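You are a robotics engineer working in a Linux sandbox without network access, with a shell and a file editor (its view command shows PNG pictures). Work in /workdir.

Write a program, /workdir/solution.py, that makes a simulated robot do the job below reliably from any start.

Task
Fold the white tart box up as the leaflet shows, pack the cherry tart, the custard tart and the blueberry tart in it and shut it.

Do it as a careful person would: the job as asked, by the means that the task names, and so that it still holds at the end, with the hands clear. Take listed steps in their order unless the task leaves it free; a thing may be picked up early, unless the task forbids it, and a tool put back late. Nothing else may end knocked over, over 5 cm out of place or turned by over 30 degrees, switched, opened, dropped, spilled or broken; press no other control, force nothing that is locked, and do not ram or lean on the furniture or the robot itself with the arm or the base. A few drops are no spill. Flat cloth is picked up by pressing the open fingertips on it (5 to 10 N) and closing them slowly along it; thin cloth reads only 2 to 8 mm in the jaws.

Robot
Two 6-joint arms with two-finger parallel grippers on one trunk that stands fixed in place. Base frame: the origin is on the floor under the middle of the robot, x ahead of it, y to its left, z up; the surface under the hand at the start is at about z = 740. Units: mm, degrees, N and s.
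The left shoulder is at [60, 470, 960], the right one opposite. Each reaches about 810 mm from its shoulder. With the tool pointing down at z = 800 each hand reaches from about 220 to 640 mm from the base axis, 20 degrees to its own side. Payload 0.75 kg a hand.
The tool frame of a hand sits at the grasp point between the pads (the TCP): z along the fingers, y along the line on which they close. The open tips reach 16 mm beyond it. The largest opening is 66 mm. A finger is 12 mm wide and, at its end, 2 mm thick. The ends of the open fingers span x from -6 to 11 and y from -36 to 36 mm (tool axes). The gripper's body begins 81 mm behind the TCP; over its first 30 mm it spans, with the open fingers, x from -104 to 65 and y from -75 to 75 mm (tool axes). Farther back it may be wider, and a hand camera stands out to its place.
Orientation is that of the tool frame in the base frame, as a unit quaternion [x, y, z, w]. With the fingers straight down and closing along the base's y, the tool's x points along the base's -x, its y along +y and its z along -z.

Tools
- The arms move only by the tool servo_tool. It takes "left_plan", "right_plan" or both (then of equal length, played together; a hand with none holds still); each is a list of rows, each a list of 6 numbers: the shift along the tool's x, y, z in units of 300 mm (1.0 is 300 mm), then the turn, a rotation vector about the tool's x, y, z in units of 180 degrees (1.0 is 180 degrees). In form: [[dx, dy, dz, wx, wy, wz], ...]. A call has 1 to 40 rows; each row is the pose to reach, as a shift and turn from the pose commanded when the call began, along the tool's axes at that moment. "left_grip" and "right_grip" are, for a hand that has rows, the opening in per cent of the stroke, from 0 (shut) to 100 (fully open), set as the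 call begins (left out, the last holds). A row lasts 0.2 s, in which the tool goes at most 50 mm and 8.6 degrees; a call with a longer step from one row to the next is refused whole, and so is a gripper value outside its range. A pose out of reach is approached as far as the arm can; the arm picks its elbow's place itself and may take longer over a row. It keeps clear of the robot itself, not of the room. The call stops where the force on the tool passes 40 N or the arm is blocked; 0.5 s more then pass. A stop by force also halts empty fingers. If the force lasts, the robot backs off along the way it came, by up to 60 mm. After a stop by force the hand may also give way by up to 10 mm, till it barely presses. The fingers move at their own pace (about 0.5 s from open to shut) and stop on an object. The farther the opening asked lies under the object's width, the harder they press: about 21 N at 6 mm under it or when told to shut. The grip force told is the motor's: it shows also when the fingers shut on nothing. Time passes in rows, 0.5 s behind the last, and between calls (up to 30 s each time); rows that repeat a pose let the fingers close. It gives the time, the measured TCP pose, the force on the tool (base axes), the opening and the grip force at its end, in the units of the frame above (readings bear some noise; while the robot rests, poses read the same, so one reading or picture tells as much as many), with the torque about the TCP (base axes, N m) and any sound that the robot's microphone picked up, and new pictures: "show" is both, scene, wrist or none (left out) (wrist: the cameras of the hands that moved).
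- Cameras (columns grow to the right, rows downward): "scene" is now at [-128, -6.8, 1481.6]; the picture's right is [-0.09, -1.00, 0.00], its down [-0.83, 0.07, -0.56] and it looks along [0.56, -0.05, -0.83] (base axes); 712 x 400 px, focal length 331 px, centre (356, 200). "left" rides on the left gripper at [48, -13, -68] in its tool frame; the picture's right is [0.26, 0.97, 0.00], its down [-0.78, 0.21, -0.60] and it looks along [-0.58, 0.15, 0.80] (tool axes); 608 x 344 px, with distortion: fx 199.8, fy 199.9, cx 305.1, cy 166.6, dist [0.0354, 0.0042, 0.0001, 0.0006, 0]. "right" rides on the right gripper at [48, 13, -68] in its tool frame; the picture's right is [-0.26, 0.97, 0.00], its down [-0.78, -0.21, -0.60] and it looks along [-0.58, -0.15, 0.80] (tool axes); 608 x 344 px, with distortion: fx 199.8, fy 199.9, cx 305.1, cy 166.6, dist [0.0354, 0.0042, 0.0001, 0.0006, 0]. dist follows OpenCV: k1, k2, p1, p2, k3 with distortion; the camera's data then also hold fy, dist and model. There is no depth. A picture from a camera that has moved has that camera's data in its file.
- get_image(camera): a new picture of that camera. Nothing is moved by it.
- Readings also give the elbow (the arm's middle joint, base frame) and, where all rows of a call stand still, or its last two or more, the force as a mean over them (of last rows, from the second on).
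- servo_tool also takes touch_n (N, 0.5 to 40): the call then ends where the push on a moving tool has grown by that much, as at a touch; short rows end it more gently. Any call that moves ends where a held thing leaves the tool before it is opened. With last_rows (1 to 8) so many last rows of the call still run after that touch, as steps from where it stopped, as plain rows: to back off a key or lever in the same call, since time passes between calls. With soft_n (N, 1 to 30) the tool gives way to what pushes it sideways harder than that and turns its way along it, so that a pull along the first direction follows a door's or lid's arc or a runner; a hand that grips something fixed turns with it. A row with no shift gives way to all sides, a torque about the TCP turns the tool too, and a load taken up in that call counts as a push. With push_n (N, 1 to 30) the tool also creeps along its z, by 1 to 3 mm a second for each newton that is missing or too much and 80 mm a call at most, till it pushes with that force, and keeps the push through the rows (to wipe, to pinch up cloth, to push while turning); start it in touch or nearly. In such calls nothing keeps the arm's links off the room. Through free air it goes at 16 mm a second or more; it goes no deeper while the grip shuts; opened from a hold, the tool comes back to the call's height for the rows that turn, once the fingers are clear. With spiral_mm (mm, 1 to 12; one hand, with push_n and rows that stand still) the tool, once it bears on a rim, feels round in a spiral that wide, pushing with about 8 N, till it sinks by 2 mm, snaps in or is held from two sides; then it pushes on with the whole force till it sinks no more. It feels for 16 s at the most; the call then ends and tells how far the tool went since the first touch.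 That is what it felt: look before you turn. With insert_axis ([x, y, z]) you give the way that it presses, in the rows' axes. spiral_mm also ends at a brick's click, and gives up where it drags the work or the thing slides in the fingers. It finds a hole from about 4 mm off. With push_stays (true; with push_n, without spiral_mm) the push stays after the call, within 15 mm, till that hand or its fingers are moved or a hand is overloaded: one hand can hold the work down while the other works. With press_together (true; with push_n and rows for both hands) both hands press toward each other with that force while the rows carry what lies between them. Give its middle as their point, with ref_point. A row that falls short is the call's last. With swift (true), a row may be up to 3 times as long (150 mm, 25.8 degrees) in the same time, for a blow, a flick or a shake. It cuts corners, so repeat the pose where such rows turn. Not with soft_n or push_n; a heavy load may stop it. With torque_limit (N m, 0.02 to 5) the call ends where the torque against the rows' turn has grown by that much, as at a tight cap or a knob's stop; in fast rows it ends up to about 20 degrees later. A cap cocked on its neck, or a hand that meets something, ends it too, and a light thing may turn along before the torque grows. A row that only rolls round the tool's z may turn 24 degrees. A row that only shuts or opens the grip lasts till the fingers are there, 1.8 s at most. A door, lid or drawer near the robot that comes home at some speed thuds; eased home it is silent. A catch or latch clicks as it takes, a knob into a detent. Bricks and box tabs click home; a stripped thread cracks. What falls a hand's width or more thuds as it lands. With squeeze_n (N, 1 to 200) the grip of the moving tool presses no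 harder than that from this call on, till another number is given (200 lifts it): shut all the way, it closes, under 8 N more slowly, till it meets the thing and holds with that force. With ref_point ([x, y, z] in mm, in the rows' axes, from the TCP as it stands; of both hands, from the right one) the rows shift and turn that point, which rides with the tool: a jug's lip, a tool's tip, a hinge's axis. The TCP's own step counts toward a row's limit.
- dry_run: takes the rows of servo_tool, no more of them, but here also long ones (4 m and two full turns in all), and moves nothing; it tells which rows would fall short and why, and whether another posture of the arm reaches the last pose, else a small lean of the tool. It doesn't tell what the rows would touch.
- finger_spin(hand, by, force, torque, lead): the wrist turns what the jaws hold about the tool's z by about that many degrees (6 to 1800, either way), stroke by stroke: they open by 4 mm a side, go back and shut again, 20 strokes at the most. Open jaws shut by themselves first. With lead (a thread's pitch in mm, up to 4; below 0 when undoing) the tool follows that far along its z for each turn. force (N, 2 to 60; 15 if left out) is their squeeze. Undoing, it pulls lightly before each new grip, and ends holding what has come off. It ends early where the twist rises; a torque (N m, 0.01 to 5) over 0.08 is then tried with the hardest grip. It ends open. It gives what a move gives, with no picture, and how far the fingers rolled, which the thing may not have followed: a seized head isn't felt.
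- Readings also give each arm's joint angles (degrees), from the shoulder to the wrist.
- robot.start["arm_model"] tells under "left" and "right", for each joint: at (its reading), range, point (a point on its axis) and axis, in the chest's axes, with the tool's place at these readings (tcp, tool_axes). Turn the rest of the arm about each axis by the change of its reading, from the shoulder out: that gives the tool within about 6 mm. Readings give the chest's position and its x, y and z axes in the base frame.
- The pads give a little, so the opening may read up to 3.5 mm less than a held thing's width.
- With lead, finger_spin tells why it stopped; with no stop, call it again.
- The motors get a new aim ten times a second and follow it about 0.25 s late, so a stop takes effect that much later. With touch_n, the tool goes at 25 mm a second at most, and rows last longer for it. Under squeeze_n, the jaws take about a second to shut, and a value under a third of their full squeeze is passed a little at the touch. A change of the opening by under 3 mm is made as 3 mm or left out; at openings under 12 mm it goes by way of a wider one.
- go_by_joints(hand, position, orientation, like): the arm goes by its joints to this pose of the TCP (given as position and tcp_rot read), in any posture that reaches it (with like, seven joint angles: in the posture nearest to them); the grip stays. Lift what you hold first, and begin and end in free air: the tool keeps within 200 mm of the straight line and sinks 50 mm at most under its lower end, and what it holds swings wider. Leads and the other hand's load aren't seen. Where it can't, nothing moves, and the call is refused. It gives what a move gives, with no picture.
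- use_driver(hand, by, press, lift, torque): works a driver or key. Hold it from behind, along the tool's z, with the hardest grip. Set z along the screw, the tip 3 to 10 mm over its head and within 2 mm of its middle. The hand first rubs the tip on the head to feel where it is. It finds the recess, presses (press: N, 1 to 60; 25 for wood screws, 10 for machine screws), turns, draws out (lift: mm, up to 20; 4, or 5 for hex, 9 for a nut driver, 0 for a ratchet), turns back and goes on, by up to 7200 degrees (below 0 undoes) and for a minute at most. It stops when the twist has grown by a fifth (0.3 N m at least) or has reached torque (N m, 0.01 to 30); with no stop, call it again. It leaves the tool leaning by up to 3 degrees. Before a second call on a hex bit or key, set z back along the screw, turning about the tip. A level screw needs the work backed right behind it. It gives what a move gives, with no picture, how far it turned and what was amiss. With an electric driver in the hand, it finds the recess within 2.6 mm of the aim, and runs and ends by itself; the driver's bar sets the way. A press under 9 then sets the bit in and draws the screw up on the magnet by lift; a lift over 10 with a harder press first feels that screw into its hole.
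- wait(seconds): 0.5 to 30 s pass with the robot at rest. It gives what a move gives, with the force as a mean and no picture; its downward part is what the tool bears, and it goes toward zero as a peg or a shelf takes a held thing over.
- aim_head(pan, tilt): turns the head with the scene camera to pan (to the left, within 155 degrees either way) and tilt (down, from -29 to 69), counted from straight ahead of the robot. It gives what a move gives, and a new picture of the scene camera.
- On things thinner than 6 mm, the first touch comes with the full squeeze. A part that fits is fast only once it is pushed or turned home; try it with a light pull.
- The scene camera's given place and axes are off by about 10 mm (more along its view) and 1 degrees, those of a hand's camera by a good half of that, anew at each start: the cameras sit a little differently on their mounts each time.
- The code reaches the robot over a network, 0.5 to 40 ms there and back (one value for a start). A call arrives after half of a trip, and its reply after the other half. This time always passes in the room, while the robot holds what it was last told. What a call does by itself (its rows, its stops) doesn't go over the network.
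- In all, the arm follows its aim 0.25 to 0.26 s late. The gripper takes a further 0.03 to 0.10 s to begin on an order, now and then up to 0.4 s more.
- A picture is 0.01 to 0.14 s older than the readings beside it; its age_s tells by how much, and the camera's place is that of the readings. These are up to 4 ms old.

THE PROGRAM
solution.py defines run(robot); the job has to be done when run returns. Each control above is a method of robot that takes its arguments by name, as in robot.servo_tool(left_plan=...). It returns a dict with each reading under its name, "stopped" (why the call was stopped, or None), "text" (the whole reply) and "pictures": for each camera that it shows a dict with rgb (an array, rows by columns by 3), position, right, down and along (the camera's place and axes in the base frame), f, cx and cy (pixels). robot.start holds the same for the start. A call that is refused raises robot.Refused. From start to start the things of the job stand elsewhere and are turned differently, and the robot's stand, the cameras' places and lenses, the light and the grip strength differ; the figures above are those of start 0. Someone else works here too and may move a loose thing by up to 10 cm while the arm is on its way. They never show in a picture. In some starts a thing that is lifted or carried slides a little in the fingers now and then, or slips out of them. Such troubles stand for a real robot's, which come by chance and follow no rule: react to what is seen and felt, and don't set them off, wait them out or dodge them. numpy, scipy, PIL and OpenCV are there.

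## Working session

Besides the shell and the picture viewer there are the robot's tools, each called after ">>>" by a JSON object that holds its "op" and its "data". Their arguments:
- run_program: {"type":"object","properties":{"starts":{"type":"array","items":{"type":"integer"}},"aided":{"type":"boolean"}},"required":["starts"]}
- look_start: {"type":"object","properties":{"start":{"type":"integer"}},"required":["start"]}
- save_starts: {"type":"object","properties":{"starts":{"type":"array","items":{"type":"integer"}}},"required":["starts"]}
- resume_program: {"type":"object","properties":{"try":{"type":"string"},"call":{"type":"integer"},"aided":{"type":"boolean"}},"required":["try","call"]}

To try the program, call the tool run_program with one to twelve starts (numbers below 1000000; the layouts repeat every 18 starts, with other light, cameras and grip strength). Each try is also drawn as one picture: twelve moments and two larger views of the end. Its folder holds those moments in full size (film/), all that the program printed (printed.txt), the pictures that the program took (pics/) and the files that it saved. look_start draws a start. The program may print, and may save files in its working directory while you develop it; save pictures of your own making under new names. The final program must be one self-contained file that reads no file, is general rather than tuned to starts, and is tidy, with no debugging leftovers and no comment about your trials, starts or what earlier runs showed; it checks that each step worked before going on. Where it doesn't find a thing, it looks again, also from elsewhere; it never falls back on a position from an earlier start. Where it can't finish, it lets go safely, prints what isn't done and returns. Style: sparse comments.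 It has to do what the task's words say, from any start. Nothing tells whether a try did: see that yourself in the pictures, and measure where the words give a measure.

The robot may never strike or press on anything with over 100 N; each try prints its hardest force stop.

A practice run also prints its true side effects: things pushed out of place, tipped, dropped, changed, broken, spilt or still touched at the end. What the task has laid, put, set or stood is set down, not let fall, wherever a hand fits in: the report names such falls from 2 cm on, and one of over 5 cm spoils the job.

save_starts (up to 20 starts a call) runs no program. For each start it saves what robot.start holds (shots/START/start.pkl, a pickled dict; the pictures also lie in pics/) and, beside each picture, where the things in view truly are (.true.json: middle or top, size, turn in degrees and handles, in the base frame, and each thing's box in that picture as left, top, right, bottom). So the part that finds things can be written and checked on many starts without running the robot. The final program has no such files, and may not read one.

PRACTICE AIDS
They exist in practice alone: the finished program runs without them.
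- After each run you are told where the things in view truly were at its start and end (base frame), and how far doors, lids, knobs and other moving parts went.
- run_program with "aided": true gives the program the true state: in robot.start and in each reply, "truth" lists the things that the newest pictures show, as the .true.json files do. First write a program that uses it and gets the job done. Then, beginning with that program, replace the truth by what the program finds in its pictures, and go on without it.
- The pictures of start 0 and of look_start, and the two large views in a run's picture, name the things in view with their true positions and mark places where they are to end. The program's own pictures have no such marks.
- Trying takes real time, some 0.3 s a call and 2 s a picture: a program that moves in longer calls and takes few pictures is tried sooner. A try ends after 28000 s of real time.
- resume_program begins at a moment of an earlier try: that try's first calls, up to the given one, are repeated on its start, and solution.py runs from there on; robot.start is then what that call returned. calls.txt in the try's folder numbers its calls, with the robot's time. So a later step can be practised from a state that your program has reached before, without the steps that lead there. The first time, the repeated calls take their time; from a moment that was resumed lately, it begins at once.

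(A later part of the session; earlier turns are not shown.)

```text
truly, at the start (base frame, mm): white tart box middle [397.0, 5.0, 741.0], turned -4.0 degrees; cherry tart middle [278.0, -252.0, 751.0], turned 103.0 degrees; white tart box inside top [397.0, 6.0, 743.0], turned -4.0 degrees; custard tart middle [487.0, -296.0, 751.0], turned 114.0 degrees; blueberry tart middle [589.0, -265.0, 751.0], turned 117.0 degrees; white tart box left side middle [286.0, 12.0, 741.0], turned to -0.0 degrees (shut 90.0, open 0.0); white tart box back wall middle [404.0, 120.0, 741.0], turned to -0.0 degrees (shut 90.0, open 0.0); white tart box left back ear middle [294.0, 127.0, 741.0], turned to 0.0 degrees (shut 90.0, open 0.0); white tart box front wall middle [389.0, -111.0, 741.0], turned to -0.0 degrees (shut 90.0, open 0.0); white tart box left front ear middle [279.0, -103.0, 741.0], turned to -0.0 degrees (shut 90.0, open 0.0); white tart box right side middle [507.0, -3.0, 741.0], turned to -0.0 degrees (shut 90.0, open 0.0); white tart box wall top middle [387.0, -141.0, 741.0], turned to -0.0 degrees (shut 90.0, open 0.0); white tart box right back ear middle [514.0, 112.0, 741.0], turned to 0.0 degrees (shut 90.0, open 0.0); white tart box inner wall middle [385.0, -170.0, 741.0], turned to -0.0 degrees (shut 90.0, open 0.0); white tart box right front ear middle [499.0, -118.0, 741.0], turned to -0.0 degrees (shut 90.0, open 0.0); white tart box lid middle [411.0, 230.0, 741.0], turned to 0.0 degrees (shut 90.0, open 0.0)
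truly, at the end (base frame, mm): white tart box middle [396.0, 2.0, 742.0], turned 7.0 degrees; cherry tart middle [278.0, -252.0, 751.0], turned 103.0 degrees; white tart box inside top [396.0, 4.0, 743.0], turned 7.0 degrees; custard tart middle [516.0, -278.0, 751.0], turned 115.0 degrees; blueberry tart middle [589.0, -265.0, 751.0], turned 117.0 degrees; white tart box lid flap middle [353.0, 332.0, 742.0], turned to 0.0 degrees (shut 90.0, open 0.0); white tart box lid middle [367.0, 227.0, 741.0], turned to 0.0 degrees (shut 90.0, open 0.0); white tart box left lid wing middle [267.0, 217.0, 742.0], turned to 0.1 degrees (shut 90.0, open 0.0); white tart box right lid wing middle [466.0, 243.0, 742.0], turned to 0.0 degrees (shut 90.0, open 0.0); white tart box wall top middle [412.0, -118.0, 787.0], turned to 34.3 degrees (shut 90.0, open 0.0); white tart box left back ear middle [293.0, 105.0, 768.0], turned to -5.6 degrees (shut 90.0, open 0.0); white tart box inner wall middle [409.0, -95.0, 800.0], turned to 70.5 degrees (shut 90.0, open 0.0); white tart box back wall middle [381.0, 117.0, 741.0], turned to -0.0 degrees (shut 90.0, open 0.0); white tart box left front ear middle [350.0, -91.0, 771.0], turned to 87.1 degrees (shut 90.0, open 0.0); white tart box right back ear middle [471.0, 128.0, 768.0], turned to -9.5 degrees (shut 90.0, open 0.0); white tart box front wall middle [410.0, -102.0, 763.0], turned to 52.3 degrees (shut 90.0, open 0.0)
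truly, parts that move: white tart box left side turns from 90 (shut) to 0 (open) degrees: -0 at the start, -0 to 143.7 on the way, 84.3 at the end; white tart box back wall turns from 90 (shut) to 0 (open) degrees: -0 at the start, -0.1 to 0.4 on the way, -0 at the end; white tart box left back ear turns from 90 (shut) to 0 (open) degrees: 0 at the start, -20.6 to 0.2 on the way, -5.6 at the end; white tart box front wall turns from 90 (shut) to 0 (open) degrees: -0 at the start, -0.1 to 92.3 on the way, 52.3 at the end; white tart box left front ear turns from 90 (shut) to 0 (open) degrees: -0 at the start, -20.7 to 150.5 on the way, 87.1 at the end; white tart box right side turns from 90 (shut) to 0 (open) degrees: -0 at the start, -0 to 146.9 on the way, 85.5 at the end; white tart box wall top turns from 90 (shut) to 0 (open) degrees: -0 at the start, -0 to 61 on the way, 34.3 at the end; white tart box right back ear turns from 90 (shut) to 0 (open) degrees: 0 at the start, -27.9 to 0 on the way, -9.5 at the end
0 -29 -83) err [-3.7  1.8 -0.1] sh0.85 SAW nbe=-1/-6
# 420 (402 -29 -83) fro=52 top=34 inn=70 ns=84 nfe=87 fs=86 ffe=87 err [-3.4  1.4  0. ] sh0.78 SAW top=51/34 SAW inn=55/70 SAW nbe=-1/-6
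# 424 (402 -29 -83) err [-3.6  1.9 -0.1] sh0.83 SAW top=51/34 SAW inn=55/70 SAW nbe=-1/-6
  NOTE 438 stopped in row 3 (right hand): the force on the tool passed its limit at 53 N 
lock the front wall: the right hand was stopped (stopped in row 3 (right hand): the force on the tool passed its limit at 53 N (the readings are from after the stop); the commanded pose is now the measured one)
# 447 (401 -26 -82) fro=52 top=34 inn=68 ns=84 nfe=87 fs=86 ffe=87 err [-3.9  1.6 -0.2] sh0.89 SAW fro=48/52 SAW top=52/34 SAW inn=54/68 SAW nbe=-1/-6
# 450 (401 -26 -82) err [-4.1  1.6 -0.2] sh0.87 SAW fro=48/52 SAW top=52/34 SAW inn=54/68 SAW nbe=-1/-6
# 458 (401 -26 -82) err [-4.   1.9 -0.2] sh0.83 SAW top=50/34 SAW inn=52/68 SAW nbe=-1/-6
  NOTE 472 stopped in row 3 (right hand): the force on the tool passed its limit at 53 N 
lock the front wall: the right hand was stopped (stopped in row 3 (right hand): the force on the tool passed its limit at 53 N (the readings are from after the stop); the commanded pose is now the measured one)
# 481 (402 -21 -82) fro=52 top=32 inn=70 ns=84 nfe=87 fs=84 ffe=87 err [-3.8  1.4 -0.3] sh0.92 SAW fro=48/52 SAW top=52/32 SAW inn=54/70 SAW nbe=-1/-6
# 484 (402 -21 -82) err [-4.3  1.7 -0.4] sh0.91 SAW fro=48/52 SAW top=52/32 SAW inn=54/70 SAW nbe=-1/-6
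# 492 (402 -21 -82) err [-4.   1.9 -0.4] sh0.82 SAW top=50/32 SAW inn=53/70 SAW nbe=-1/-6
  NOTE 511 stopped in row 4 (right hand): the held thing left the tool
# 522 (401 -20 -82) fro=52 top=34 inn=71 ns=84 nfe=87 fs=86 ffe=87 err [-3.   1.7  0. ] sh0.83 SAW top=52/34 SAW inn=55/71 SAW nbe=-1/-6
# 533 (399 -16 -82) err [-3.8  1.3 -0.3] sh0.91 SAW top=52/34 SAW inn=56/71 SAW nbe=-1/-6
# 540 (399 -17 -82) err [-3.9  2.2 -0.2] sh0.83 SAW top=51/34 SAW inn=55/71 SAW nbe=-1/-6
  NOTE 545 stopped in row 2 (left hand): the force on the tool passed its limit at 40 N 
lock the front wall: the right hand was stopped (stopped in row 2 (left hand): the force on the tool passed its limit at 40 N (the readings are from after the stop); the commanded pose is now the measured one)
# 554 (396 2 -83) fro=52 top=34 inn=70 ns=84 nfe=87 fs=86 ffe=87 err [-4.   1.6 -0.2] sh0.93 SAW top=53/34 SAW inn=55/70 SAW nbe=-1/-6
Not done: fold the box, pack the tarts, shut the box (could not lock the front wall).
calls 554 real 1180

start 46: the program ran to its end; ended at 1123 s after 657 calls; force stops 3, the hardest at 49 N; side effects: none; picture: runs/070_start46/film.png
truly, at the start (base frame, mm): white tart box middle [427.0, 34.0, 741.0], turned 1.0 degrees; cherry tart middle [333.0, -248.0, 751.0], turned -47.0 degrees; white tart box inside top [427.0, 36.0, 743.0], turned 1.0 degrees; custard tart middle [454.0, -297.0, 751.0], turned -66.0 degrees; blueberry tart middle [640.0, -253.0, 751.0], turned 46.0 degrees; white tart box left side middle [316.0, 32.0, 741.0], turned to -0.0 degrees (shut 90.0, open 0.0); white tart box left front ear middle [318.0, -83.0, 741.0], turned to -0.0 degrees (shut 90.0, open 0.0); white tart box left back ear middle [315.0, 148.0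, 741.0], turned to 0.0 degrees (shut 90.0, open 0.0); white tart box front wall middle [429.0, -82.0, 741.0], turned to -0.0 degrees (shut 90.0, open 0.0); white tart box back wall middle [426.0, 150.0, 741.0], turned to -0.0 degrees (shut 90.0, open 0.0); white tart box wall top middle [429.0, -112.0, 741.0], turned to -0.0 degrees (shut 90.0, open 0.0); white tart box right side middle [538.0, 36.0, 741.0], turned to -0.0 degrees (shut 90.0, open 0.0); white tart box inner wall middle [430.0, -141.0, 741.0], turned to -0.0 degrees (shut 90.0, open 0.0); white tart box right front ear middle [539.0, -79.0, 741.0], turned to -0.0 degrees (shut 90.0, open 0.0); white tart box right back ear middle [536.0, 151.0, 741.0], turned to 0.0 degrees (shut 90.0, open 0.0); white tart box left lid wing middle [324.0, 262.0, 741.0], turned to 0.0 degrees (shut 90.0, open 0.0)
truly, at the end (base frame, mm): white tart box middle [400.0, -20.0, 742.0], turned 9.0 degrees; cherry tart middle [311.0, -273.0, 751.0], turned -43.0 degrees; white tart box inside top [399.0, -18.0, 743.0], turned 9.0 degrees; custard tart middle [512.0, -281.0, 751.0], turned -68.0 degrees; blueberry tart middle [640.0, -253.0, 751.0], turned 46.0 degrees; white tart box lid flap middle [348.0, 308.0, 742.0], turned to 0.0 degrees (shut 90.0, open 0.0); white tart box lid middle [364.0, 203.0, 741.0], turned to 0.0 degrees (shut 90.0, open 0.0); white tart box left lid wing middle [265.0, 191.0, 742.0], turned to 0.0 degrees (shut 90.0, open 0.0); white tart box right lid wing middle [463.0, 222.0, 742.0], turned to 0.8 degrees (shut 90.0, open 0.0); white tart box wall top middle [419.0, -140.0, 787.0], turned to 33.3 degrees (shut 90.0, open 0.0); white tart box inner wall middle [415.0, -117.0, 802.0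], turned to 68.7 degrees (shut 90.0, open 0.0); white tart box left front ear middle [355.0, -116.0, 772.0], turned to 86.4 degrees (shut 90.0, open 0.0); white tart box front wall middle [416.0, -124.0, 763.0], turned to 52.4 degrees (shut 90.0, open 0.0); white tart box left back ear middle [295.0, 80.0, 768.0], turned to 0.4 degrees (shut 90.0, open 0.0); white tart box back wall middle [382.0, 94.0, 741.0], turned to -0.0 degrees (shut 90.0, open 0.0); white tart box right back ear middle [472.0, 107.0, 767.0], turned to -10.1 degrees (shut 90.0, open 0.0)
truly, parts that move: white tart box left side turns from 90 (shut) to 0 (open) degrees: -0 at the start, -0 to 141 on the way, 82.2 at the end; white tart box left front ear turns from 90 (shut) to 0 (open) degrees: -0 at the start, -13.1 to 149.1 on the way, 86.4 at the end; white tart box left back ear turns from 90 (shut) to 0 (open) degrees: 0 at the start, -13.1 to 1.2 on the way, 0.4 at the end; white tart box front wall turns from 90 (shut) to 0 (open) degrees: -0 at the start, -0.1 to 91.4 on the way, 52.4 at the end; white tart box back wall turns from 90 (shut) to 0 (open) degrees: -0 at the start, -0.2 to 0.4 on the way, -0 at the end; white tart box wall top turns from 90 (shut) to 0 (open) degrees: -0 at the start, -0 to 62 on the way, 33.3 at the end; white tart box right side turns from 90 (shut) to 0 (open) degrees: -0 at the start, -0 to 146.8 on the way, 85.1 at the end; white tart box inner wall turns from 90 (shut) to 0 (open) degrees: -0 at the start, -0.1 to 121.5 on the way, 68.7 at the end
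473 stopped in row 3 (right hand): the held thing left the tool
  NOTE 477 stopped in row 3 (right hand): the held thing left the tool
# 488 (402 -30 -81) fro=52 top=34 inn=71 ns=83 nfe=86 fs=86 ffe=87 err [-2.3 -0.8 -0.4] sh0.78 SAW top=52/34 SAW inn=56/71
# 492 (402 -30 -82) err [-2.6  0.5 -0.3] sh0.85 SAW top=51/34 SAW inn=55/71
  NOTE 506 stopped in row 3 (right hand): the force on the tool passed its limit at 48 N 
lock the front wall: the right hand was stopped (stopped in row 3 (right hand): the force on the tool passed its limit at 48 N (the readings are from after the stop); the commanded pose is now the measured one)
# 515 (400 -28 -82) fro=52 top=34 inn=69 ns=83 nfe=86 fs=86 ffe=87 err [-3.2  0.6 -0.3] sh0.89 SAW top=52/34 SAW inn=54/69
# 518 (400 -28 -82) err [-3.1  0.6 -0.5] sh0.80 SAW top=52/34 SAW inn=54/69
# 527 (400 -28 -81) err [-2.5  0.8 -0.6] sh0.82 SAW top=51/34 SAW inn=53/69
  NOTE 542 stopped in row 2 (right hand): the held thing left the tool
  NOTE 548 stopped in row 2 (right hand): the held thing left the tool
  NOTE 549 stopped in row 1 (right hand): the held thing left the tool
# 560 (401 -26 -81) fro=53 top=35 inn=71 ns=83 nfe=86 fs=86 ffe=87 err [-2.7 -0.1 -0.4] sh0.79 SAW top=52/35 SAW inn=55/71 SAW nfe=91/86
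# 571 (399 -24 -81) err [-2.7  0.5 -0.5] sh0.79 SAW top=52/35 SAW inn=56/71 SAW nfe=91/86
# 580 (399 -25 -81) err [-2.3  0.8 -0.3] sh0.83 SAW top=52/35 SAW inn=55/71 SAW nfe=91/86
  NOTE 595 stopped in row 5 (right hand): the held thing left the tool
  NOTE 599 stopped in row 3 (right hand): the held thing left the tool
  NOTE 603 stopped in row 5 (right hand): the held thing left the tool
# 614 (400 -23 -81) fro=53 top=35 inn=71 ns=83 nfe=86 fs=86 ffe=87 err [-2.  -0.4 -0.3] sh0.81 SAW top=52/35 SAW inn=56/71 SAW nfe=91/86
# 625 (399 -22 -81) err [-2.5  0.7 -0.4] sh0.82 SAW top=52/35 SAW inn=56/71 SAW nfe=91/86
# 634 (400 -22 -81) err [-2.6  0.9 -0.3] sh0.86 SAW top=52/35 SAW inn=56/71 SAW nfe=91/86
  NOTE 648 stopped in row 3 (right hand): the force on the tool passed its limit at 49 N 
lock the front wall: the right hand was stopped (stopped in row 3 (right hand): the force on the tool passed its limit at 49 N (the readings are from after the stop); the commanded pose is now the measured one)
# 657 (400 -20 -81) fro=52 top=33 inn=69 ns=83 nfe=86 fs=86 ffe=87 err [-3.1  0.2 -0.2] sh0.90 SAW top=52/33 SAW inn=54/69
Not done: fold the box, pack the tarts, shut the box (could not lock the front wall).
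calls 657 real 1396

start 47: the program ran to its end; ended at 1576 s after 977 calls; force stops 2, the hardest at 42 N; side effects: none; picture: runs/070_start47/film.png
truly, at the start (base frame, mm): white tart box middle [302.0, 188.0, 741.0], turned 64.0 degrees; cherry tart middle [466.0, -59.0, 751.0], turned -46.0 degrees; white tart box inside top [300.0, 189.0, 743.0], turned 64.0 degrees; custard tart middle [563.0, -215.0, 751.0], turned -103.0 degrees; blueberry tart middle [591.0, 178.0, 751.0], turned -136.0 degrees; white tart box right front ear middle [454.0, 237.0, 741.0], turned to -0.0 degrees (shut 90.0, open 0.0); white tart box front wall middle [406.0, 138.0, 741.0], turned to -0.0 degrees (shut 90.0, open 0.0); white tart box right side middle [350.0, 288.0, 741.0], turned to -0.0 degrees (shut 90.0, open 0.0); white tart box wall top middle [433.0, 125.0, 741.0], turned to -0.0 degrees (shut 90.0, open 0.0); white tart box inner wall middle [460.0, 112.0, 741.0], turned to -0.0 degrees (shut 90.0, open 0.0); leaflet middle [630.0, 384.0, 873.0], turned -44.0 degrees; white tart box left front ear middle [357.0, 39.0, 741.0], turned to -0.0 degrees (shut 90.0, open 0.0); white tart box right back ear middle [246.0, 338.0, 741.0], turned to 0.0 degrees (shut 90.0, open 0.0); white tart box left side middle [254.0, 88.0, 741.0], turned to -0.0 degrees (shut 90.0, open 0.0); white tart box back wall middle [198.0, 238.0, 741.0], turned to -0.0 degrees (shut 90.0, open 0.0)
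truly, at the end (base frame, mm): white tart box inside top [434.0, -32.0, 743.0], turned 13.0 degrees; leaflet middle [630.0, 384.0, 873.0], turned -44.0 degrees; white tart box wall top middle [454.0, -118.0, 795.0], turned to 80.4 degrees (shut 90.0, open 0.0); white tart box front wall middle [454.0, -121.0, 768.0], turned to 89.6 degrees (shut 90.0, open 0.0); white tart box inner wall middle [453.0, -114.0, 769.0], turned to 98.7 degrees (shut 90.0, open 0.0); white tart box left side middle [352.0, -52.0, 768.0], turned to 89.5 degrees (shut 90.0, open 0.0); white tart box back wall middle [415.0, 54.0, 768.0], turned to 89.0 degrees (shut 90.0, open 0.0)
truly, parts that move: white tart box right front ear turns from 90 (shut) to 0 (open) degrees: -0 at the start, -69.9 to 150.9 on the way, 89.6 at the end; white tart box front wall turns from 90 (shut) to 0 (open) degrees: -0 at the start, -0.1 to 90.9 on the way, 89.6 at the end; white tart box right side turns from 90 (shut) to 0 (open) degrees: -0 at the start, -0 to 158.3 on the way, 90.9 at the end; white tart box wall top turns from 90 (shut) to 0 (open) degrees: -0 at the start, -0 to 96.6 on the way, 80.4 at the end; white tart box inner wall turns from 90 (shut) to 0 (open) degrees: -0 at the start, -0 to 108.6 on the way, 98.7 at the end; white tart box left front ear turns from 90 (shut) to 0 (open) degrees: -0 at the start, -12.4 to 149.9 on the way, 90.8 at the end; white tart box right back ear turns from 90 (shut) to 0 (open) degrees: 0 at the start, -69.9 to 149.5 on the way, 90 at the end; white tart box left side turns from 90 (shut) to 0 (open) degrees: -0 at the start, -0 to 140.6 on the way, 89.5 at the end
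 -76)
== 293 fold the near side t520
# 322 (435 -4 -76) ns=26 nfe=0 nbe=0 err [ 0.1  2.4 -0.2] sh0.85
# 349 (432 -2 -76) ns=82 nfe=0 nbe=0 err [ 0.1  1.2 -0.1] sh0.66 SAW ns=87/82
== 352 raise the inner wall t619
# 379 (432 -1 -76) inn=13 err [-0.3  1.9 -0.1] sh0.81
== 383 fold the far front ear t673
  slide 384 to (395 -30 -82)
# 421 (396 -34 -81) ffe=87 err [ 0.3  1.4 -0. ] sh0.70
== 422 fold the near front ear t768
# 435 (396 -34 -81) nfe=87 err [ 0.1  1.8 -0.2] sh0.63
== 442 lock the front wall t834
# 485 (395 -34 -82) fro=90 top=76 inn=103 ns=88 nfe=90 fs=90 ffe=90 err [-0.1  0.9 -0.1] sh0.73 SAW top=81/76 SAW inn=97/103
== 492 press the tabs home t953
# 495 (392 -31 -82) err [0.1 0.5 0.1] sh0.76 SAW top=81/76 SAW inn=98/103
  NOTE 501 heard: click, click
== 507 fold the far back ear t974
# 528 (392 -31 -82) fbe=87 err [-0.2  1.  -0.2] sh0.82
== 529 fold the near back ear t1040
# 544 (392 -30 -82) nbe=87 err [-0.3  1.7 -0.2] sh0.79
== 551 fold the far wing t1115
# 576 (391 -30 -82) fw=16 err [0.2 1.4 0.2] sh0.61
# 602 (387 -30 -82) fw=48 err [-0.2  1.6 -0. ] sh0.60
# 627 (386 -30 -82) fw=94 err [-0.1  1.8 -0. ] sh0.64
== 628 fold the near wing t1267
  slide 631 to (435 -15 -82)
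  NOTE 663 stopped in row 3 (left hand): the held thing left the tool
# 674 (433 -17 -82) nw=19 err [-0.9  1.2 -0.1] sh0.91
# 705 (436 -19 -84) nw=48 err [-1.1  0.7  0.1] sh0.89
# 730 (436 -19 -84) nw=93 err [-0.9  0.3 -0.1] sh0.79
== 731 fold the flap t1457
# 759 (435 -19 -84) fla=28 err [-0.4  0.9 -0. ] sh0.89
# 784 (435 -19 -83) fla=62 err [-1.3  1.1 -0.1] sh0.89
== 787 raise the back wall t1550
  slide 788 to (435 -30 -76)
# 828 (435 -31 -77) bac=17 err [-0.9  1.3  0.3] sh0.69
# 845 (435 -31 -77) bac=38 err [-1.   2.1  0. ] sh0.70
== 852 pack t1703
  carry 856 cherry right [ 556. -273.] -> [400.   3.] slants [8, 8]
  carry 880 custard right [ 585. -220.] -> [415. -68.] slants [8, 8]
  carry 905 blueberry left [592. 181.] -> [461. -25.] slants [16, 16]
== 926 shut the lid t1824
# 946 (435 -32 -77) lid=55 fla=61 err [-0.2  1.9  0. ] sh0.67
    949 tipped d(2 -0 0.1) nw=89 fw=94 l F[-2.  1.  1.] m[-0.  7.  3.] w54/0 r F[ 0.  0. -0.] m[1. 1. 1.] w40/0
    962 tucked d(3 -0 0.3) fla=94 nw=89 fw=94 l F[-1. -0.  0.] m[2. 4. 4.] w54/0 r F[-1.  0.  1.] m[-1.  1.  1.] w56/0
# 963 (435 -33 -77) lid=84 fla=94 err [-0.8  0.9  0.1] sh0.53
# 977 (435 -34 -77) bac=89 lid=84 fla=87 nw=89 fw=94 err [-0.1  0.6  0. ] sh0.88 SAW bac=83/89
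The box is folded, packed and shut.
calls 977 real 1962

start 48: the program ran to its end; ended at 1398 s after 841 calls; force stops 0; side effects: none; picture: runs/070_start48/film.png
truly, at the start (base frame, mm): white tart box middle [417.0, -8.0, 741.0], turned -3.0 degrees; cherry tart middle [585.0, -252.0, 751.0], turned 57.0 degrees; white tart box inside top [417.0, -6.0, 743.0], turned -3.0 degrees; custard tart middle [325.0, -323.0, 751.0], turned -54.0 degrees; blueberry tart middle [498.0, -298.0, 751.0], turned -8.0 degrees; white tart box left side middle [307.0, -2.0, 741.0], turned to -0.0 degrees (shut 90.0, open 0.0); white tart box left back ear middle [313.0, 113.0, 741.0], turned to 0.0 degrees (shut 90.0, open 0.0); white tart box left front ear middle [301.0, -117.0, 741.0], turned to -0.0 degrees (shut 90.0, open 0.0); white tart box back wall middle [423.0, 108.0, 741.0], turned to -0.0 degrees (shut 90.0, open 0.0); white tart box front wall middle [412.0, -123.0, 741.0], turned to -0.0 degrees (shut 90.0, open 0.0); white tart box wall top middle [410.0, -153.0, 741.0], turned to -0.0 degrees (shut 90.0, open 0.0); white tart box inner wall middle [409.0, -182.0, 741.0], turned to -0.0 degrees (shut 90.0, open 0.0); white tart box left lid wing middle [329.0, 227.0, 741.0], turned to 0.0 degrees (shut 90.0, open 0.0); white tart box right side middle [528.0, -13.0, 741.0], turned to -0.0 degrees (shut 90.0, open 0.0); white tart box lid middle [428.0, 218.0, 741.0], turned to 0.0 degrees (shut 90.0, open 0.0); white tart box right back ear middle [533.0, 102.0, 741.0], turned to 0.0 degrees (shut 90.0, open 0.0)
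truly, at the end (base frame, mm): white tart box middle [430.0, -29.0, 741.0], turned 6.0 degrees; white tart box wall top middle [438.0, -114.0, 795.0], turned to 80.4 degrees (shut 90.0, open 0.0); white tart box front wall middle [439.0, -118.0, 768.0], turned to 89.6 degrees (shut 90.0, open 0.0); white tart box inner wall middle [438.0, -111.0, 769.0], turned to 98.7 degrees (shut 90.0, open 0.0); white tart box back wall middle [421.0, 60.0, 768.0], turned to 89.0 degrees (shut 90.0, open 0.0)
truly, parts that move: white tart box left side turns from 90 (shut) to 0 (open) degrees: -0 at the start, -0 to 147.6 on the way, 89.5 at the end; white tart box left back ear turns from 90 (shut) to 0 (open) degrees: 0 at the start, -30.7 to 150.2 on the way, 90 at the end; white tart box left front ear turns from 90 (shut) to 0 (open) degrees: -0 at the start, -30.7 to 149.6 on the way, 90.8 at the end; white tart box back wall turns from 90 (shut) to 0 (open) degrees: -0 at the start, -0.4 to 90.5 on the way, 89 at the end; white tart box front wall turns from 90 (shut) to 0 (open) degrees: -0 at the start, -0.1 to 90.7 on the way, 89.6 at the end; white tart box wall top turns from 90 (shut) to 0 (open) degrees: -0 at the start, -0 to 97.2 on the way, 80.4 at the end; white tart box inner wall turns from 90 (shut) to 0 (open) degrees: -0 at the start, -0.1 to 110 on the way, 98.7 at the end; white tart box left lid wing turns from 90 (shut) to 0 (open) degrees: 0 at the start, 0 to 155.4 on the way, 90 at the end
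ess the tabs home t861
# 424 (397 -28 -83) err [2.7 3.7 0.7] sh0.86 SAW top=81/76 SAW inn=98/103
  NOTE 427 heard: click, click
== 433 fold the far back ear t879
# 442 (397 -28 -83) err [3.8 5.  0.6] sh0.70
# 451 (398 -28 -83) fbe=87 err [2.7 4.4 0.5] sh0.84 SAW fbe=82/87
== 452 fold the near back ear t944
# 455 (398 -28 -83) err [2.  4.7 0.4] sh0.85 SAW fbe=82/87
# 465 (398 -28 -83) nbe=87 err [2.8 4.8 0.2] sh0.82
== 472 fold the far wing t1017
  NOTE 488 stopped in row 6 (left hand): the held thing left the tool
# 499 (394 -28 -82) fw=20 err [2.2 4.3 0.5] sh0.72
# 525 (391 -28 -81) fw=46 err [2.7 4.6 0.6] sh0.72
# 548 (390 -28 -81) fw=93 err [3.4 4.  0.6] sh0.67
== 549 fold the near wing t1167
  tarts off 552 {'ch': array([4., 7.]), 'cu': array([6., 6.]), 'bl': array([6., 5.])}
  slide 552 to (435 -15 -82)
# 592 (431 -18 -84) nw=32 err [2.2 4.3 0.5] sh0.91
# 616 (428 -17 -84) nw=92 err [2.4 3.8 0.4] sh0.76
== 617 fold the flap t1298
  NOTE 637 stopped in row 2 (left hand): the held thing left the tool
# 645 (429 -27 -84) fla=34 err [2.6 5.  0.4] sh0.90
# 669 (429 -28 -83) fla=62 err [3.  4.4 0.5] sh0.87
== 672 raise the back wall t1388
# 684 (429 -28 -83) err [2.4 4.7 0.4] sh0.69 SAW nw=96/92
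# 697 (430 -27 -84) bac=16 err [3.1 4.4 0.8] sh0.70 SAW nw=97/90
# 701 (430 -27 -84) err [2.2 5.5 0.7] sh0.72 SAW nw=96/90
# 711 (431 -27 -84) bac=38 err [1.9 4.6 0.5] sh0.64 SAW nw=94/90
== 718 pack t1517
  tarts off 719 {'ch': array([4., 7.]), 'cu': array([6., 6.]), 'bl': array([6., 5.])}
  carry 722 cherry right [ 591. -245.] -> [402.  12.] slants [16, 16]
  tarts off 743 {'cu': array([6., 6.]), 'bl': array([6., 5.]), 'ch': array([0., 8.])}
  carry 746 custard right [ 332. -318.] -> [409. -59.] slants [8, 8]
  tarts off 767 {'bl': array([6., 5.]), 'ch': array([1., 8.]), 'cu': array([2., 7.])}
  carry 770 blueberry right [ 522. -293.] -> [459. -22.] slants [8, 8]
  tarts off 791 {'ch': array([1., 7.]), 'cu': array([2., 7.]), 'bl': array([4., 5.])}
== 791 shut the lid t1632
# 810 (429 -29 -84) lid=54 fla=62 err [2.5 5.3 0.5] sh0.61
    813 tipped d(5 -3 -0.5) fla=62 fw=93 l F[0. 2. 0.] m[-1.  7.  4.] w54/0 r F[ 0. -3.  0.] m[ 2. -1.  1.] w40/0
    826 tucked d(5 -2 -0.5) fla=94 fw=93 l F[-0. -1. -1.] m[-0.  4.  4.] w54/0 r F[ 1. -1. -1.] m[-0. -1.  1.] w56/0
# 827 (430 -29 -84) lid=84 fla=94 err [2.7 5.2 0.2] sh0.61
# 841 (430 -28 -84) bac=89 lid=84 fla=87 nw=90 fw=93 err [ 2.5  3.  -0.2] sh0.88 SAW bac=85/89
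The box is folded, packed and shut.
calls 841 real 1768

start 50: the program ran to its end; ended at 1629 s after 958 calls; force stops 1, the hardest at 40 N; side effects: none; picture: runs/070_start50/film.png
truly, at the start (base frame, mm): white tart box middle [446.0, 53.0, 741.0], turned -29.0 degrees; cherry tart middle [426.0, -257.0, 751.0], turned 104.0 degrees; white tart box inside top [447.0, 54.0, 743.0], turned -29.0 degrees; custard tart middle [523.0, -220.0, 751.0], turned 117.0 degrees; blueberry tart middle [655.0, -172.0, 751.0], turned -50.0 degrees; white tart box left side middle [349.0, 106.0, 741.0], turned to -0.0 degrees (shut 90.0, open 0.0); white tart box left front ear middle [294.0, 5.0, 741.0], turned to -0.0 degrees (shut 90.0, open 0.0); white tart box front wall middle [391.0, -49.0, 741.0], turned to -0.0 degrees (shut 90.0, open 0.0); white tart box left back ear middle [404.0, 207.0, 741.0], turned to 0.0 degrees (shut 90.0, open 0.0); white tart box wall top middle [376.0, -75.0, 741.0], turned to -0.0 degrees (shut 90.0, open 0.0); white tart box inner wall middle [362.0, -101.0, 741.0], turned to -0.0 degrees (shut 90.0, open 0.0); white tart box back wall middle [502.0, 154.0, 741.0], turned to -0.0 degrees (shut 90.0, open 0.0); white tart box right side middle [543.0, 0.0, 741.0], turned to -0.0 degrees (shut 90.0, open 0.0); white tart box right front ear middle [488.0, -101.0, 741.0], turned to -0.0 degrees (shut 90.0, open 0.0); white tart box right back ear middle [598.0, 101.0, 741.0], turned to 0.0 degrees (shut 90.0, open 0.0); white tart box left lid wing middle [469.0, 302.0, 741.0], turned to 0.0 degrees (shut 90.0, open 0.0)
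truly, at the end (base frame, mm): white tart box middle [431.0, -20.0, 741.0], turned 1.0 degrees; white tart box wall top middle [433.0, -106.0, 795.0], turned to 79.7 degrees (shut 90.0, open 0.0); white tart box front wall middle [433.0, -110.0, 768.0], turned to 89.6 degrees (shut 90.0, open 0.0); white tart box inner wall middle [433.0, -102.0, 770.0], turned to 99.4 degrees (shut 90.0, open 0.0); white tart box back wall middle [428.0, 70.0, 768.0], turned to 87.8 degrees (shut 90.0, open 0.0)
truly, parts that move: white tart box left side turns from 90 (shut) to 0 (open) degrees: -0 at the start, -0 to 142 on the way, 89.9 at the end; white tart box left front ear turns from 90 (shut) to 0 (open) degrees: -0 at the start, -15.8 to 149.8 on the way, 89.6 at the end; white tart box front wall turns from 90 (shut) to 0 (open) degrees: -0 at the start, -0.1 to 91.1 on the way, 89.6 at the end; white tart box left back ear turns from 90 (shut) to 0 (open) degrees: 0 at the start, -15.8 to 149.7 on the way, 90 at the end; white tart box wall top turns from 90 (shut) to 0 (open) degrees: -0 at the start, -0.1 to 96.3 on the way, 79.7 at the end; white tart box inner wall turns from 90 (shut) to 0 (open) degrees: -0 at the start, -0 to 108.9 on the way, 99.4 at the end; white tart box back wall turns from 90 (shut) to 0 (open) degrees: -0 at the start, -0.4 to 90.5 on the way, 87.8 at the end; white tart box right side turns from 90 (shut) to 0 (open) degrees: -0 at the start, -0 to 157.5 on the way, 90.9 at the end
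 [ 3.1 -1.4 -0.4] sh0.87
== 516 fold the near back ear t1096
# 530 (397 -27 -81) nbe=87 err [ 3.  -1.1 -0.3] sh0.85
== 537 fold the far wing t1175
  NOTE 555 stopped in row 2 (left hand): the held thing left the tool
# 563 (390 -27 -81) fw=27 err [ 2.9 -1.4 -0.6] sh0.69
# 589 (390 -27 -81) fw=92 err [ 3.3 -1.7 -0.3] sh0.75 SAW fw=86/92
# 614 (389 -26 -81) fw=95 err [ 3.3 -1.9 -0.4] sh0.69 SAW fw=87/95
# 618 (389 -26 -81) err [ 3.5 -1.9 -0.5] sh0.66 SAW fw=86/95
# 639 (388 -25 -81) fw=95 err [ 3.3 -1.9 -0.2] sh0.67
== 640 fold the near wing t1394
  slide 643 to (435 -15 -88)
# 681 (432 -15 -88) nw=32 err [ 3.  -1.3 -0.4] sh0.88
# 707 (430 -14 -89) nw=93 err [ 3.3 -1.7 -0.2] sh0.80
== 708 fold the flap t1526
# 735 (429 -13 -88) fla=11 err [ 3.7 -1.4 -0.3] sh0.92 SAW nw=98/93
# 739 (429 -13 -88) err [ 3.6 -1.3 -0.3] sh0.92 SAW nw=98/93
# 761 (429 -19 -88) fla=44 err [ 3.7 -1.4 -0.4] sh0.91 SAW nw=98/93
# 765 (429 -19 -88) err [ 3.6 -1.4 -0.4] sh0.92 SAW nw=98/93
# 785 (430 -20 -88) fla=63 err [ 3.3 -1.3 -0.2] sh0.89 SAW nw=98/93
== 788 raise the back wall t1647
# 791 (430 -20 -88) err [ 2.  -1.8 -0.2] sh0.91 SAW nw=98/93
# 800 (430 -20 -88) err [ 3.6 -1.1 -0.2] sh0.74 SAW nw=98/93
# 812 (431 -19 -89) bac=17 err [ 3.3 -1.1 -0.2] sh0.77 SAW nw=98/92
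# 816 (431 -19 -89) err [ 3.  -1.  -0.2] sh0.79 SAW nw=97/92
# 829 (431 -19 -89) bac=38 err [ 2.9 -0.5 -0.3] sh0.86 SAW nw=97/92
== 836 pack t1768
  carry 841 cherry right [ 363. -290.] -> [407.  18.] slants [16, 16]
# 861 (430 -20 -89) err [ 2.3 -1.7 -0.4] sh0.90 SAW nw=97/92
  carry 865 custard right [ 525. -260.] -> [407. -54.] slants [8, 8]
# 885 (430 -20 -89) err [ 2.5 -1.7 -0.4] sh0.91 SAW nw=97/92
  carry 889 blueberry right [ 597. -198.] -> [460. -21.] slants [8, 8]
# 910 (430 -20 -89) err [ 2.5 -1.7 -0.3] sh0.91 SAW nw=97/92
== 911 shut the lid t1893
# 914 (430 -20 -89) err [ 2.6 -1.4 -0.1] sh0.85 SAW nw=97/92 SAW fbe=83/88
# 921 (430 -20 -89) err [ 2.7 -1.   0.1] sh0.81 SAW nw=97/92 SAW fbe=83/88
# 929 (430 -21 -89) lid=53 fla=62 err [ 2.9 -0.7 -0. ] sh0.68 SAW nw=97/92
    932 tipped d(-1 -3 0.0) nw=92 fw=93 l F[-2.  1.  1.] m[-4.  6.  3.] w54/0 r F[-1. -0.  1.] m[ 1. -2. -2.] w40/0
    943 tucked d(-2 -2 0.2) nw=92 fw=93 l F[-0.  0.  0.] m[-1.  3.  3.] w54/0 r F[-0. -1.  0.] m[-1. -1.  1.] w56/0
# 944 (431 -20 -89) lid=85 fla=92 err [ 3.5 -2.2 -0.1] sh0.61 SAW nw=97/92
# 958 (430 -20 -88) bac=88 lid=85 fla=85 nw=92 fw=93 err [ 2.7 -2.6 -0.6] sh0.88
The box is folded, packed and shut.
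calls 958 real 2020

start 53: the program ran to its end; ended at 1636 s after 962 calls; force stops 1, the hardest at 40 N; side effects: none; picture: runs/070_start53/film.png
truly, at the start (base frame, mm): white tart box middle [316.0, 114.0, 741.0], turned 29.0 degrees; cherry tart middle [585.0, -11.0, 751.0], turned 19.0 degrees; white tart box inside top [316.0, 115.0, 743.0], turned 29.0 degrees; custard tart middle [464.0, -116.0, 751.0], turned 150.0 degrees; blueberry tart middle [536.0, 144.0, 751.0], turned -136.0 degrees; white tart box right back ear middle [359.0, 268.0, 741.0], turned to 0.0 degrees (shut 90.0, open 0.0); white tart box right side middle [414.0, 167.0, 741.0], turned to -0.0 degrees (shut 90.0, open 0.0); white tart box back wall middle [261.0, 216.0, 741.0], turned to -0.0 degrees (shut 90.0, open 0.0); white tart box left front ear middle [274.0, -40.0, 741.0], turned to -0.0 degrees (shut 90.0, open 0.0); white tart box right lid wing middle [295.0, 364.0, 741.0], turned to 0.0 degrees (shut 90.0, open 0.0); white tart box lid middle [208.0, 313.0, 741.0], turned to 0.0 degrees (shut 90.0, open 0.0); white tart box inner wall middle [400.0, -40.0, 741.0], turned to -0.0 degrees (shut 90.0, open 0.0); white tart box wall top middle [386.0, -14.0, 741.0], turned to -0.0 degrees (shut 90.0, open 0.0); white tart box front wall middle [372.0, 12.0, 741.0], turned to -0.0 degrees (shut 90.0, open 0.0); white tart box right front ear middle [468.0, 66.0, 741.0], turned to -0.0 degrees (shut 90.0, open 0.0); white tart box left side middle [219.0, 61.0, 741.0], turned to -0.0 degrees (shut 90.0, open 0.0)
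truly, at the end (base frame, mm): white tart box middle [433.0, -22.0, 741.0], turned 8.0 degrees; leaflet middle [533.0, 525.0, 873.0], turned -35.0 degrees; white tart box wall top middle [445.0, -107.0, 795.0], turned to 80.2 degrees (shut 90.0, open 0.0); white tart box front wall middle [445.0, -110.0, 768.0], turned to 89.6 degrees (shut 90.0, open 0.0); white tart box inner wall middle [444.0, -103.0, 770.0], turned to 98.9 degrees (shut 90.0, open 0.0); white tart box back wall middle [421.0, 68.0, 768.0], turned to 87.9 degrees (shut 90.0, open 0.0)
truly, parts that move: white tart box right back ear turns from 90 (shut) to 0 (open) degrees: 0 at the start, -28.3 to 150.3 on the way, 90 at the end; white tart box right side turns from 90 (shut) to 0 (open) degrees: -0 at the start, -0 to 147 on the way, 89.9 at the end; white tart box back wall turns from 90 (shut) to 0 (open) degrees: -0 at the start, -0.8 to 90.5 on the way, 87.9 at the end; white tart box left front ear turns from 90 (shut) to 0 (open) degrees: -0 at the start, -65.7 to 149.4 on the way, 89.6 at the end; white tart box right lid wing turns from 90 (shut) to 0 (open) degrees: 0 at the start, 0 to 158.8 on the way, 93.8 at the end; white tart box lid turns from 90 (shut) to 0 (open) degrees: 0 at the start, -1.3 to 94.4 on the way, 94.4 at the end; white tart box inner wall turns from 90 (shut) to 0 (open) degrees: -0 at the start, -0.1 to 109.2 on the way, 98.9 at the end; white tart box wall top turns from 90 (shut) to 0 (open) degrees: -0 at the start, -0 to 97.1 on the way, 80.2 at the end
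 in row 3 (left hand): the force on the tool passed its limit at 40 N 
lock the front wall: the right hand was stopped (stopped in row 3 (left hand): the force on the tool passed its limit at 40 N (the readings are from after the stop); the commanded pose is now the measured one)
# 494 (389 -3 -76) fro=41 top=1 inn=19 ns=91 nfe=87 fs=86 ffe=87 err [ 0.6 -0.4 -0.2] sh0.83
  NOTE 520 stopped in row 4 (right hand): the held thing left the tool
  NOTE 523 stopped in row 2 (right hand): the held thing left the tool
  NOTE 529 stopped in row 5 (right hand): the held thing left the tool
  NOTE 530 stopped in row 1 (right hand): the held thing left the tool
  NOTE 537 heard: click, click
# 541 (389 -2 -76) fro=90 top=80 inn=99 ns=90 nfe=90 fs=90 ffe=90 err [ 0.1  0.1 -0.5] sh0.75
== 548 fold the far back ear t1147
# 570 (389 -0 -76) fbe=87 err [ 1.5  0.1 -0.2] sh0.83
== 571 fold the near back ear t1222
# 583 (389 -0 -77) nbe=87 err [ 0.  -0.7 -0.2] sh0.65
== 590 fold the far wing t1300
  NOTE 606 stopped in row 4 (left hand): the held thing left the tool
# 617 (383 -0 -76) fw=21 err [ 0.6 -0.6  0.2] sh0.58 SAW fw=16/21
# 643 (383 0 -76) fw=51 err [ 1.  -0.2 -0. ] sh0.61
# 666 (383 0 -76) fw=94 err [ 1.3  0.2 -0.2] sh0.60
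== 667 fold the near wing t1463
  slide 670 to (435 -15 -82)
# 711 (435 -15 -82) nw=27 err [ 0.2 -0.3 -0.2] sh0.87
# 737 (433 -14 -82) nw=90 err [ 0.6 -0.7  0.1] sh0.72 SAW nw=96/90
== 738 fold the flap t1590
# 741 (433 -14 -82) err [ 0.7 -0.6  0. ] sh0.90 SAW nw=95/90
# 765 (434 -19 -82) fla=31 err [ 1.  -0.4 -0.1] sh0.87
# 791 (434 -18 -82) fla=65 err [ 0.5 -0.7 -0.3] sh0.85
== 794 raise the back wall t1672
# 818 (434 -18 -82) bac=17 err [ 0.6 -0.3 -0.2] sh0.80
# 835 (434 -17 -82) bac=38 err [ 0.4  0.3 -0. ] sh0.82
== 842 pack t1790
  carry 846 cherry right [ 616. -141.] -> [403.  17.] slants [24, 24]
  carry 867 custard right [ 595. -212.] -> [412. -55.] slants [8, 8]
  carry 891 blueberry left [618. 130.] -> [461. -16.] slants [24, 24]
== 912 shut the lid t1903
# 931 (433 -20 -82) lid=56 fla=64 err [ 0.   0.2 -0.6] sh0.64
    934 tipped d(0 -0 0.4) fla=64 nw=89 fw=94 l F[-1.  2.  0.] m[-3.  7.  2.] w54/0 r F[-0.  1. -1.] m[0. 1. 0.] w40/0
    947 tucked d(1 0 0.3) nw=89 fw=94 l F[ 0. -0. -1.] m[0. 3. 3.] w54/0 r F[-2.  1.  0.] m[-3. -1.  2.] w56/0
# 948 (434 -21 -82) lid=84 fla=93 err [ 0.9  0.1 -0.3] sh0.58
# 962 (433 -21 -82) bac=88 lid=84 fla=85 nw=89 fw=94 err [ 1.  -1.4 -0.8] sh0.85
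The box is folded, packed and shut.
calls 962 real 2035
```

```bash
cd /workdir
for k in 36 38 40 41 42 43 44 46 47 48 50 53; do echo "--- $k"; awk '/raise the inner wall t/{p=1} /fold the far back ear t/{p=0} p' runs/070_start$k/printed.txt | grep -v -E "tarts off|left the tool|err \[.*\] sh[0-9.]+( SAW.*)?$^" | grep -E "inn=|stopped|==.*(lock|press)|click" | grep -v "^lock the" | sed -E 's/the force on the tool passed its limit//; s/ns=.*ffe=[0-9]+//' | cut -c1-120 | head -7; done; cat work/fake100.txt | cut -c1-330
```

```text
--- 36
# 339 (432 -5 -82) inn=19 err [ 1.4 -4.5 -1. ] sh0.68 SAW inn=15/19
== 407 lock the front wall t824
  NOTE 451 heard: click, click
# 455 (397 -20 -81) fro=90 top=80 inn=99  err [ 1.  -4.7 -1.1] sh0.78
--- 38
# 313 (435 8 -76) inn=19 err [-0.3  0.1 -0.2] sh0.86
== 369 lock the front wall t776
  NOTE 412 heard: click, click
# 416 (399 -28 -81) fro=90 top=81 inn=98  err [-0.3 -0.9 -0.1] sh0.91
--- 40
# 326 (435 -10 -82) inn=15 err [ 1.5 -2.1 -0.3] sh0.86
== 392 lock the front wall t825
  NOTE 455 heard: click, click
# 459 (398 -29 -82) fro=90 top=80 inn=99  err [ 1.4 -2.2 -0.5] sh0.86
--- 41
# 359 (434 16 -78) inn=19 err [8.  2.8 0.3] sh0.74 SAW inn=10/19 SAW nfe=-46/-30
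# 393 (385 -34 -76) err [ 8.  2. -0.] sh0.68 SAW inn=13/19
# 405 (385 -35 -76) ffe=87 err [ 8.1  0.9 -0.1] sh0.63 SAW inn=14/19 SAW nfe=-45/-30
== 427 lock the front wall t912
  NOTE 470 heard: click, click
# 474 (386 -31 -75) fro=90 top=80 inn=99  err [ 7.6  1.6 -0.1] sh0.76
--- 42
# 284 (436 6 -77) inn=18 err [-2.3 -0.4  0.4] sh0.80
== 374 lock the front wall t746
  NOTE 396 stopped in row 4 (left hand):  at 40 N 
# 405 (394 -5 -82) fro=36 top=1 inn=20  err [-2.5 -1.   0.2] sh0.86
  NOTE 446 heard: click, click
# 449 (396 -3 -82) fro=90 top=80 inn=100  err [-2.  -1.7  0.5] sh0.78
--- 43
# 377 (446 -1 -79) inn=17 err [ 0.3  1.3 -0. ] sh0.75 SAW inn=12/17
== 444 lock the front wall t875
  NOTE 484 heard: click, click
# 488 (397 -31 -82) fro=90 top=80 inn=99  err [0.7 0.7 0. ] sh0.81
--- 44
# 285 (436 5 -78) inn=19 err [-3.4  1.5 -0. ] sh0.85 SAW nbe=-1/-6
== 353 lock the front wall t723
# 420 (402 -29 -83) fro=52 top=34 inn=70  err [-3.4  1.4  0. ] sh0.78 SAW top=51/34 SAW inn=55/70 SAW nbe=-1/-6
# 424 (402 -29 -83) err [-3.6  1.9 -0.1] sh0.83 SAW top=51/34 SAW inn=55/70 SAW nbe=-1/-6
  NOTE 438 stopped in row 3 (right hand):  at 53 N 
# 447 (401 -26 -82) fro=52 top=34 inn=68  err [-3.9  1.6 -0.2] sh0.89 SAW fro=48/52 SAW top=52/34 SAW inn=54/68 SAW nbe=
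# 450 (401 -26 -82) err [-4.1  1.6 -0.2] sh0.87 SAW fro=48/52 SAW top=52/34 SAW inn=54/68 SAW nbe=-1/-6
--- 46
# 328 (436 -1 -76) inn=19 err [-3.4  0.1 -0.3] sh0.90 SAW inn=15/19
== 419 lock the front wall t836
# 488 (402 -30 -81) fro=52 top=34 inn=71  err [-2.3 -0.8 -0.4] sh0.78 SAW top=52/34 SAW inn=56/71
# 492 (402 -30 -82) err [-2.6  0.5 -0.3] sh0.85 SAW top=51/34 SAW inn=55/71
  NOTE 506 stopped in row 3 (right hand):  at 48 N 
# 515 (400 -28 -82) fro=52 top=34 inn=69  err [-3.2  0.6 -0.3] sh0.89 SAW top=52/34 SAW inn=54/69
# 518 (400 -28 -82) err [-3.1  0.6 -0.5] sh0.80 SAW top=52/34 SAW inn=54/69
--- 47
# 379 (432 -1 -76) inn=13 err [-0.3  1.9 -0.1] sh0.81
== 442 lock the front wall t834
# 485 (395 -34 -82) fro=90 top=76 inn=103  err [-0.1  0.9 -0.1] sh0.73 SAW top=81/76 SAW inn=97/103
== 492 press the tabs home t953
# 495 (392 -31 -82) err [0.1 0.5 0.1] sh0.76 SAW top=81/76 SAW inn=98/103
  NOTE 501 heard: click, click
--- 48
# 276 (431 3 -78) inn=19 err [2.1 4.8 0.5] sh0.80
== 345 lock the front wall t700
# 414 (399 -30 -83) fro=90 top=76 inn=103  err [2.9 4.3 0.5] sh0.86 SAW top=81/76 SAW inn=98/103
== 421 press the tabs home t861
# 424 (397 -28 -83) err [2.7 3.7 0.7] sh0.86 SAW top=81/76 SAW inn=98/103
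  NOTE 427 heard: click, click
--- 50
# 352 (431 2 -76) inn=18 err [ 2.8 -0.8 -0.1] sh0.87
== 440 lock the front wall t901
  NOTE 484 heard: click, click
# 487 (397 -29 -81) fro=90 top=80 inn=100  err [ 3.  -1.3 -0.3] sh0.87
--- 53
# 411 (433 5 -78) inn=18 err [-0.5  1.1 -0.5] sh0.77 SAW inn=13/18 SAW nfe=-46/-30
# 418 (433 5 -78) err [ 1.4  0.1 -0.3] sh0.79 SAW inn=14/18
== 466 lock the front wall t958
  NOTE 485 stopped in row 3 (left hand):  at 40 N 
# 494 (389 -3 -76) fro=41 top=1 inn=19  err [ 0.6 -0.4 -0.2] sh0.83
  NOTE 537 heard: click, click
# 541 (389 -2 -76) fro=90 top=80 inn=99  err [ 0.1  0.1 -0.5] sh0.75
3:100 t569 [497 11 -102]ch(297,-293) cu(420,-317) bl(597,-324) | FS Not done: fold the box, pack the tarts, shut the box (could not fold the far side).
      54x make room: a hand finds no room for its work
      9x fold the far side: a hand finds no room for its work
16:100 t44 [364 352 -20]ch(479,132) cu(563,-6) bl(369,57) | FS cu:r(590,-175)42/42 bl:l(605,185)16/16 ch:l(615,245)8/8 [455 60 -70 g29] NS IW [395 0 -70 g104] FFE [395 -15 -82 g146] NFE FW [435 0 -82 g113] TH FBE NBE FW NW F BW P ch:l(394,28)8/8 cu:r(403,-42)8/8 bl:l(452,-3)16/16 L 
      1x set the custard tart aside: a hand finds no room for its work
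      1x make room: the tarts are in the way
14:102 t958 [480 4 -129]ch(461,-235) cu(565,-256) bl(657,-171) | FS Not done: fold the box, pack the tarts, shut the box (could not fold the far side).
      54x make room: a hand finds no room for its work
      9x fold the far side: a hand finds no room for its work
17:102 t169 [326 115 -61]ch(594,-10) cu(473,-115) bl(545,145) | FS bl:l(575,165)8/8 drag[366 115 -61 g102] cu:r(590,-190)8/8 bl:l(615,210)8/8 ch:r(560,-245)42/42 [455 40 -88 g27] NS Not done: fold the box, pack the tarts, shut the box (could not fold the near side).
      9x fold the near side: a hand finds no room for its work
```

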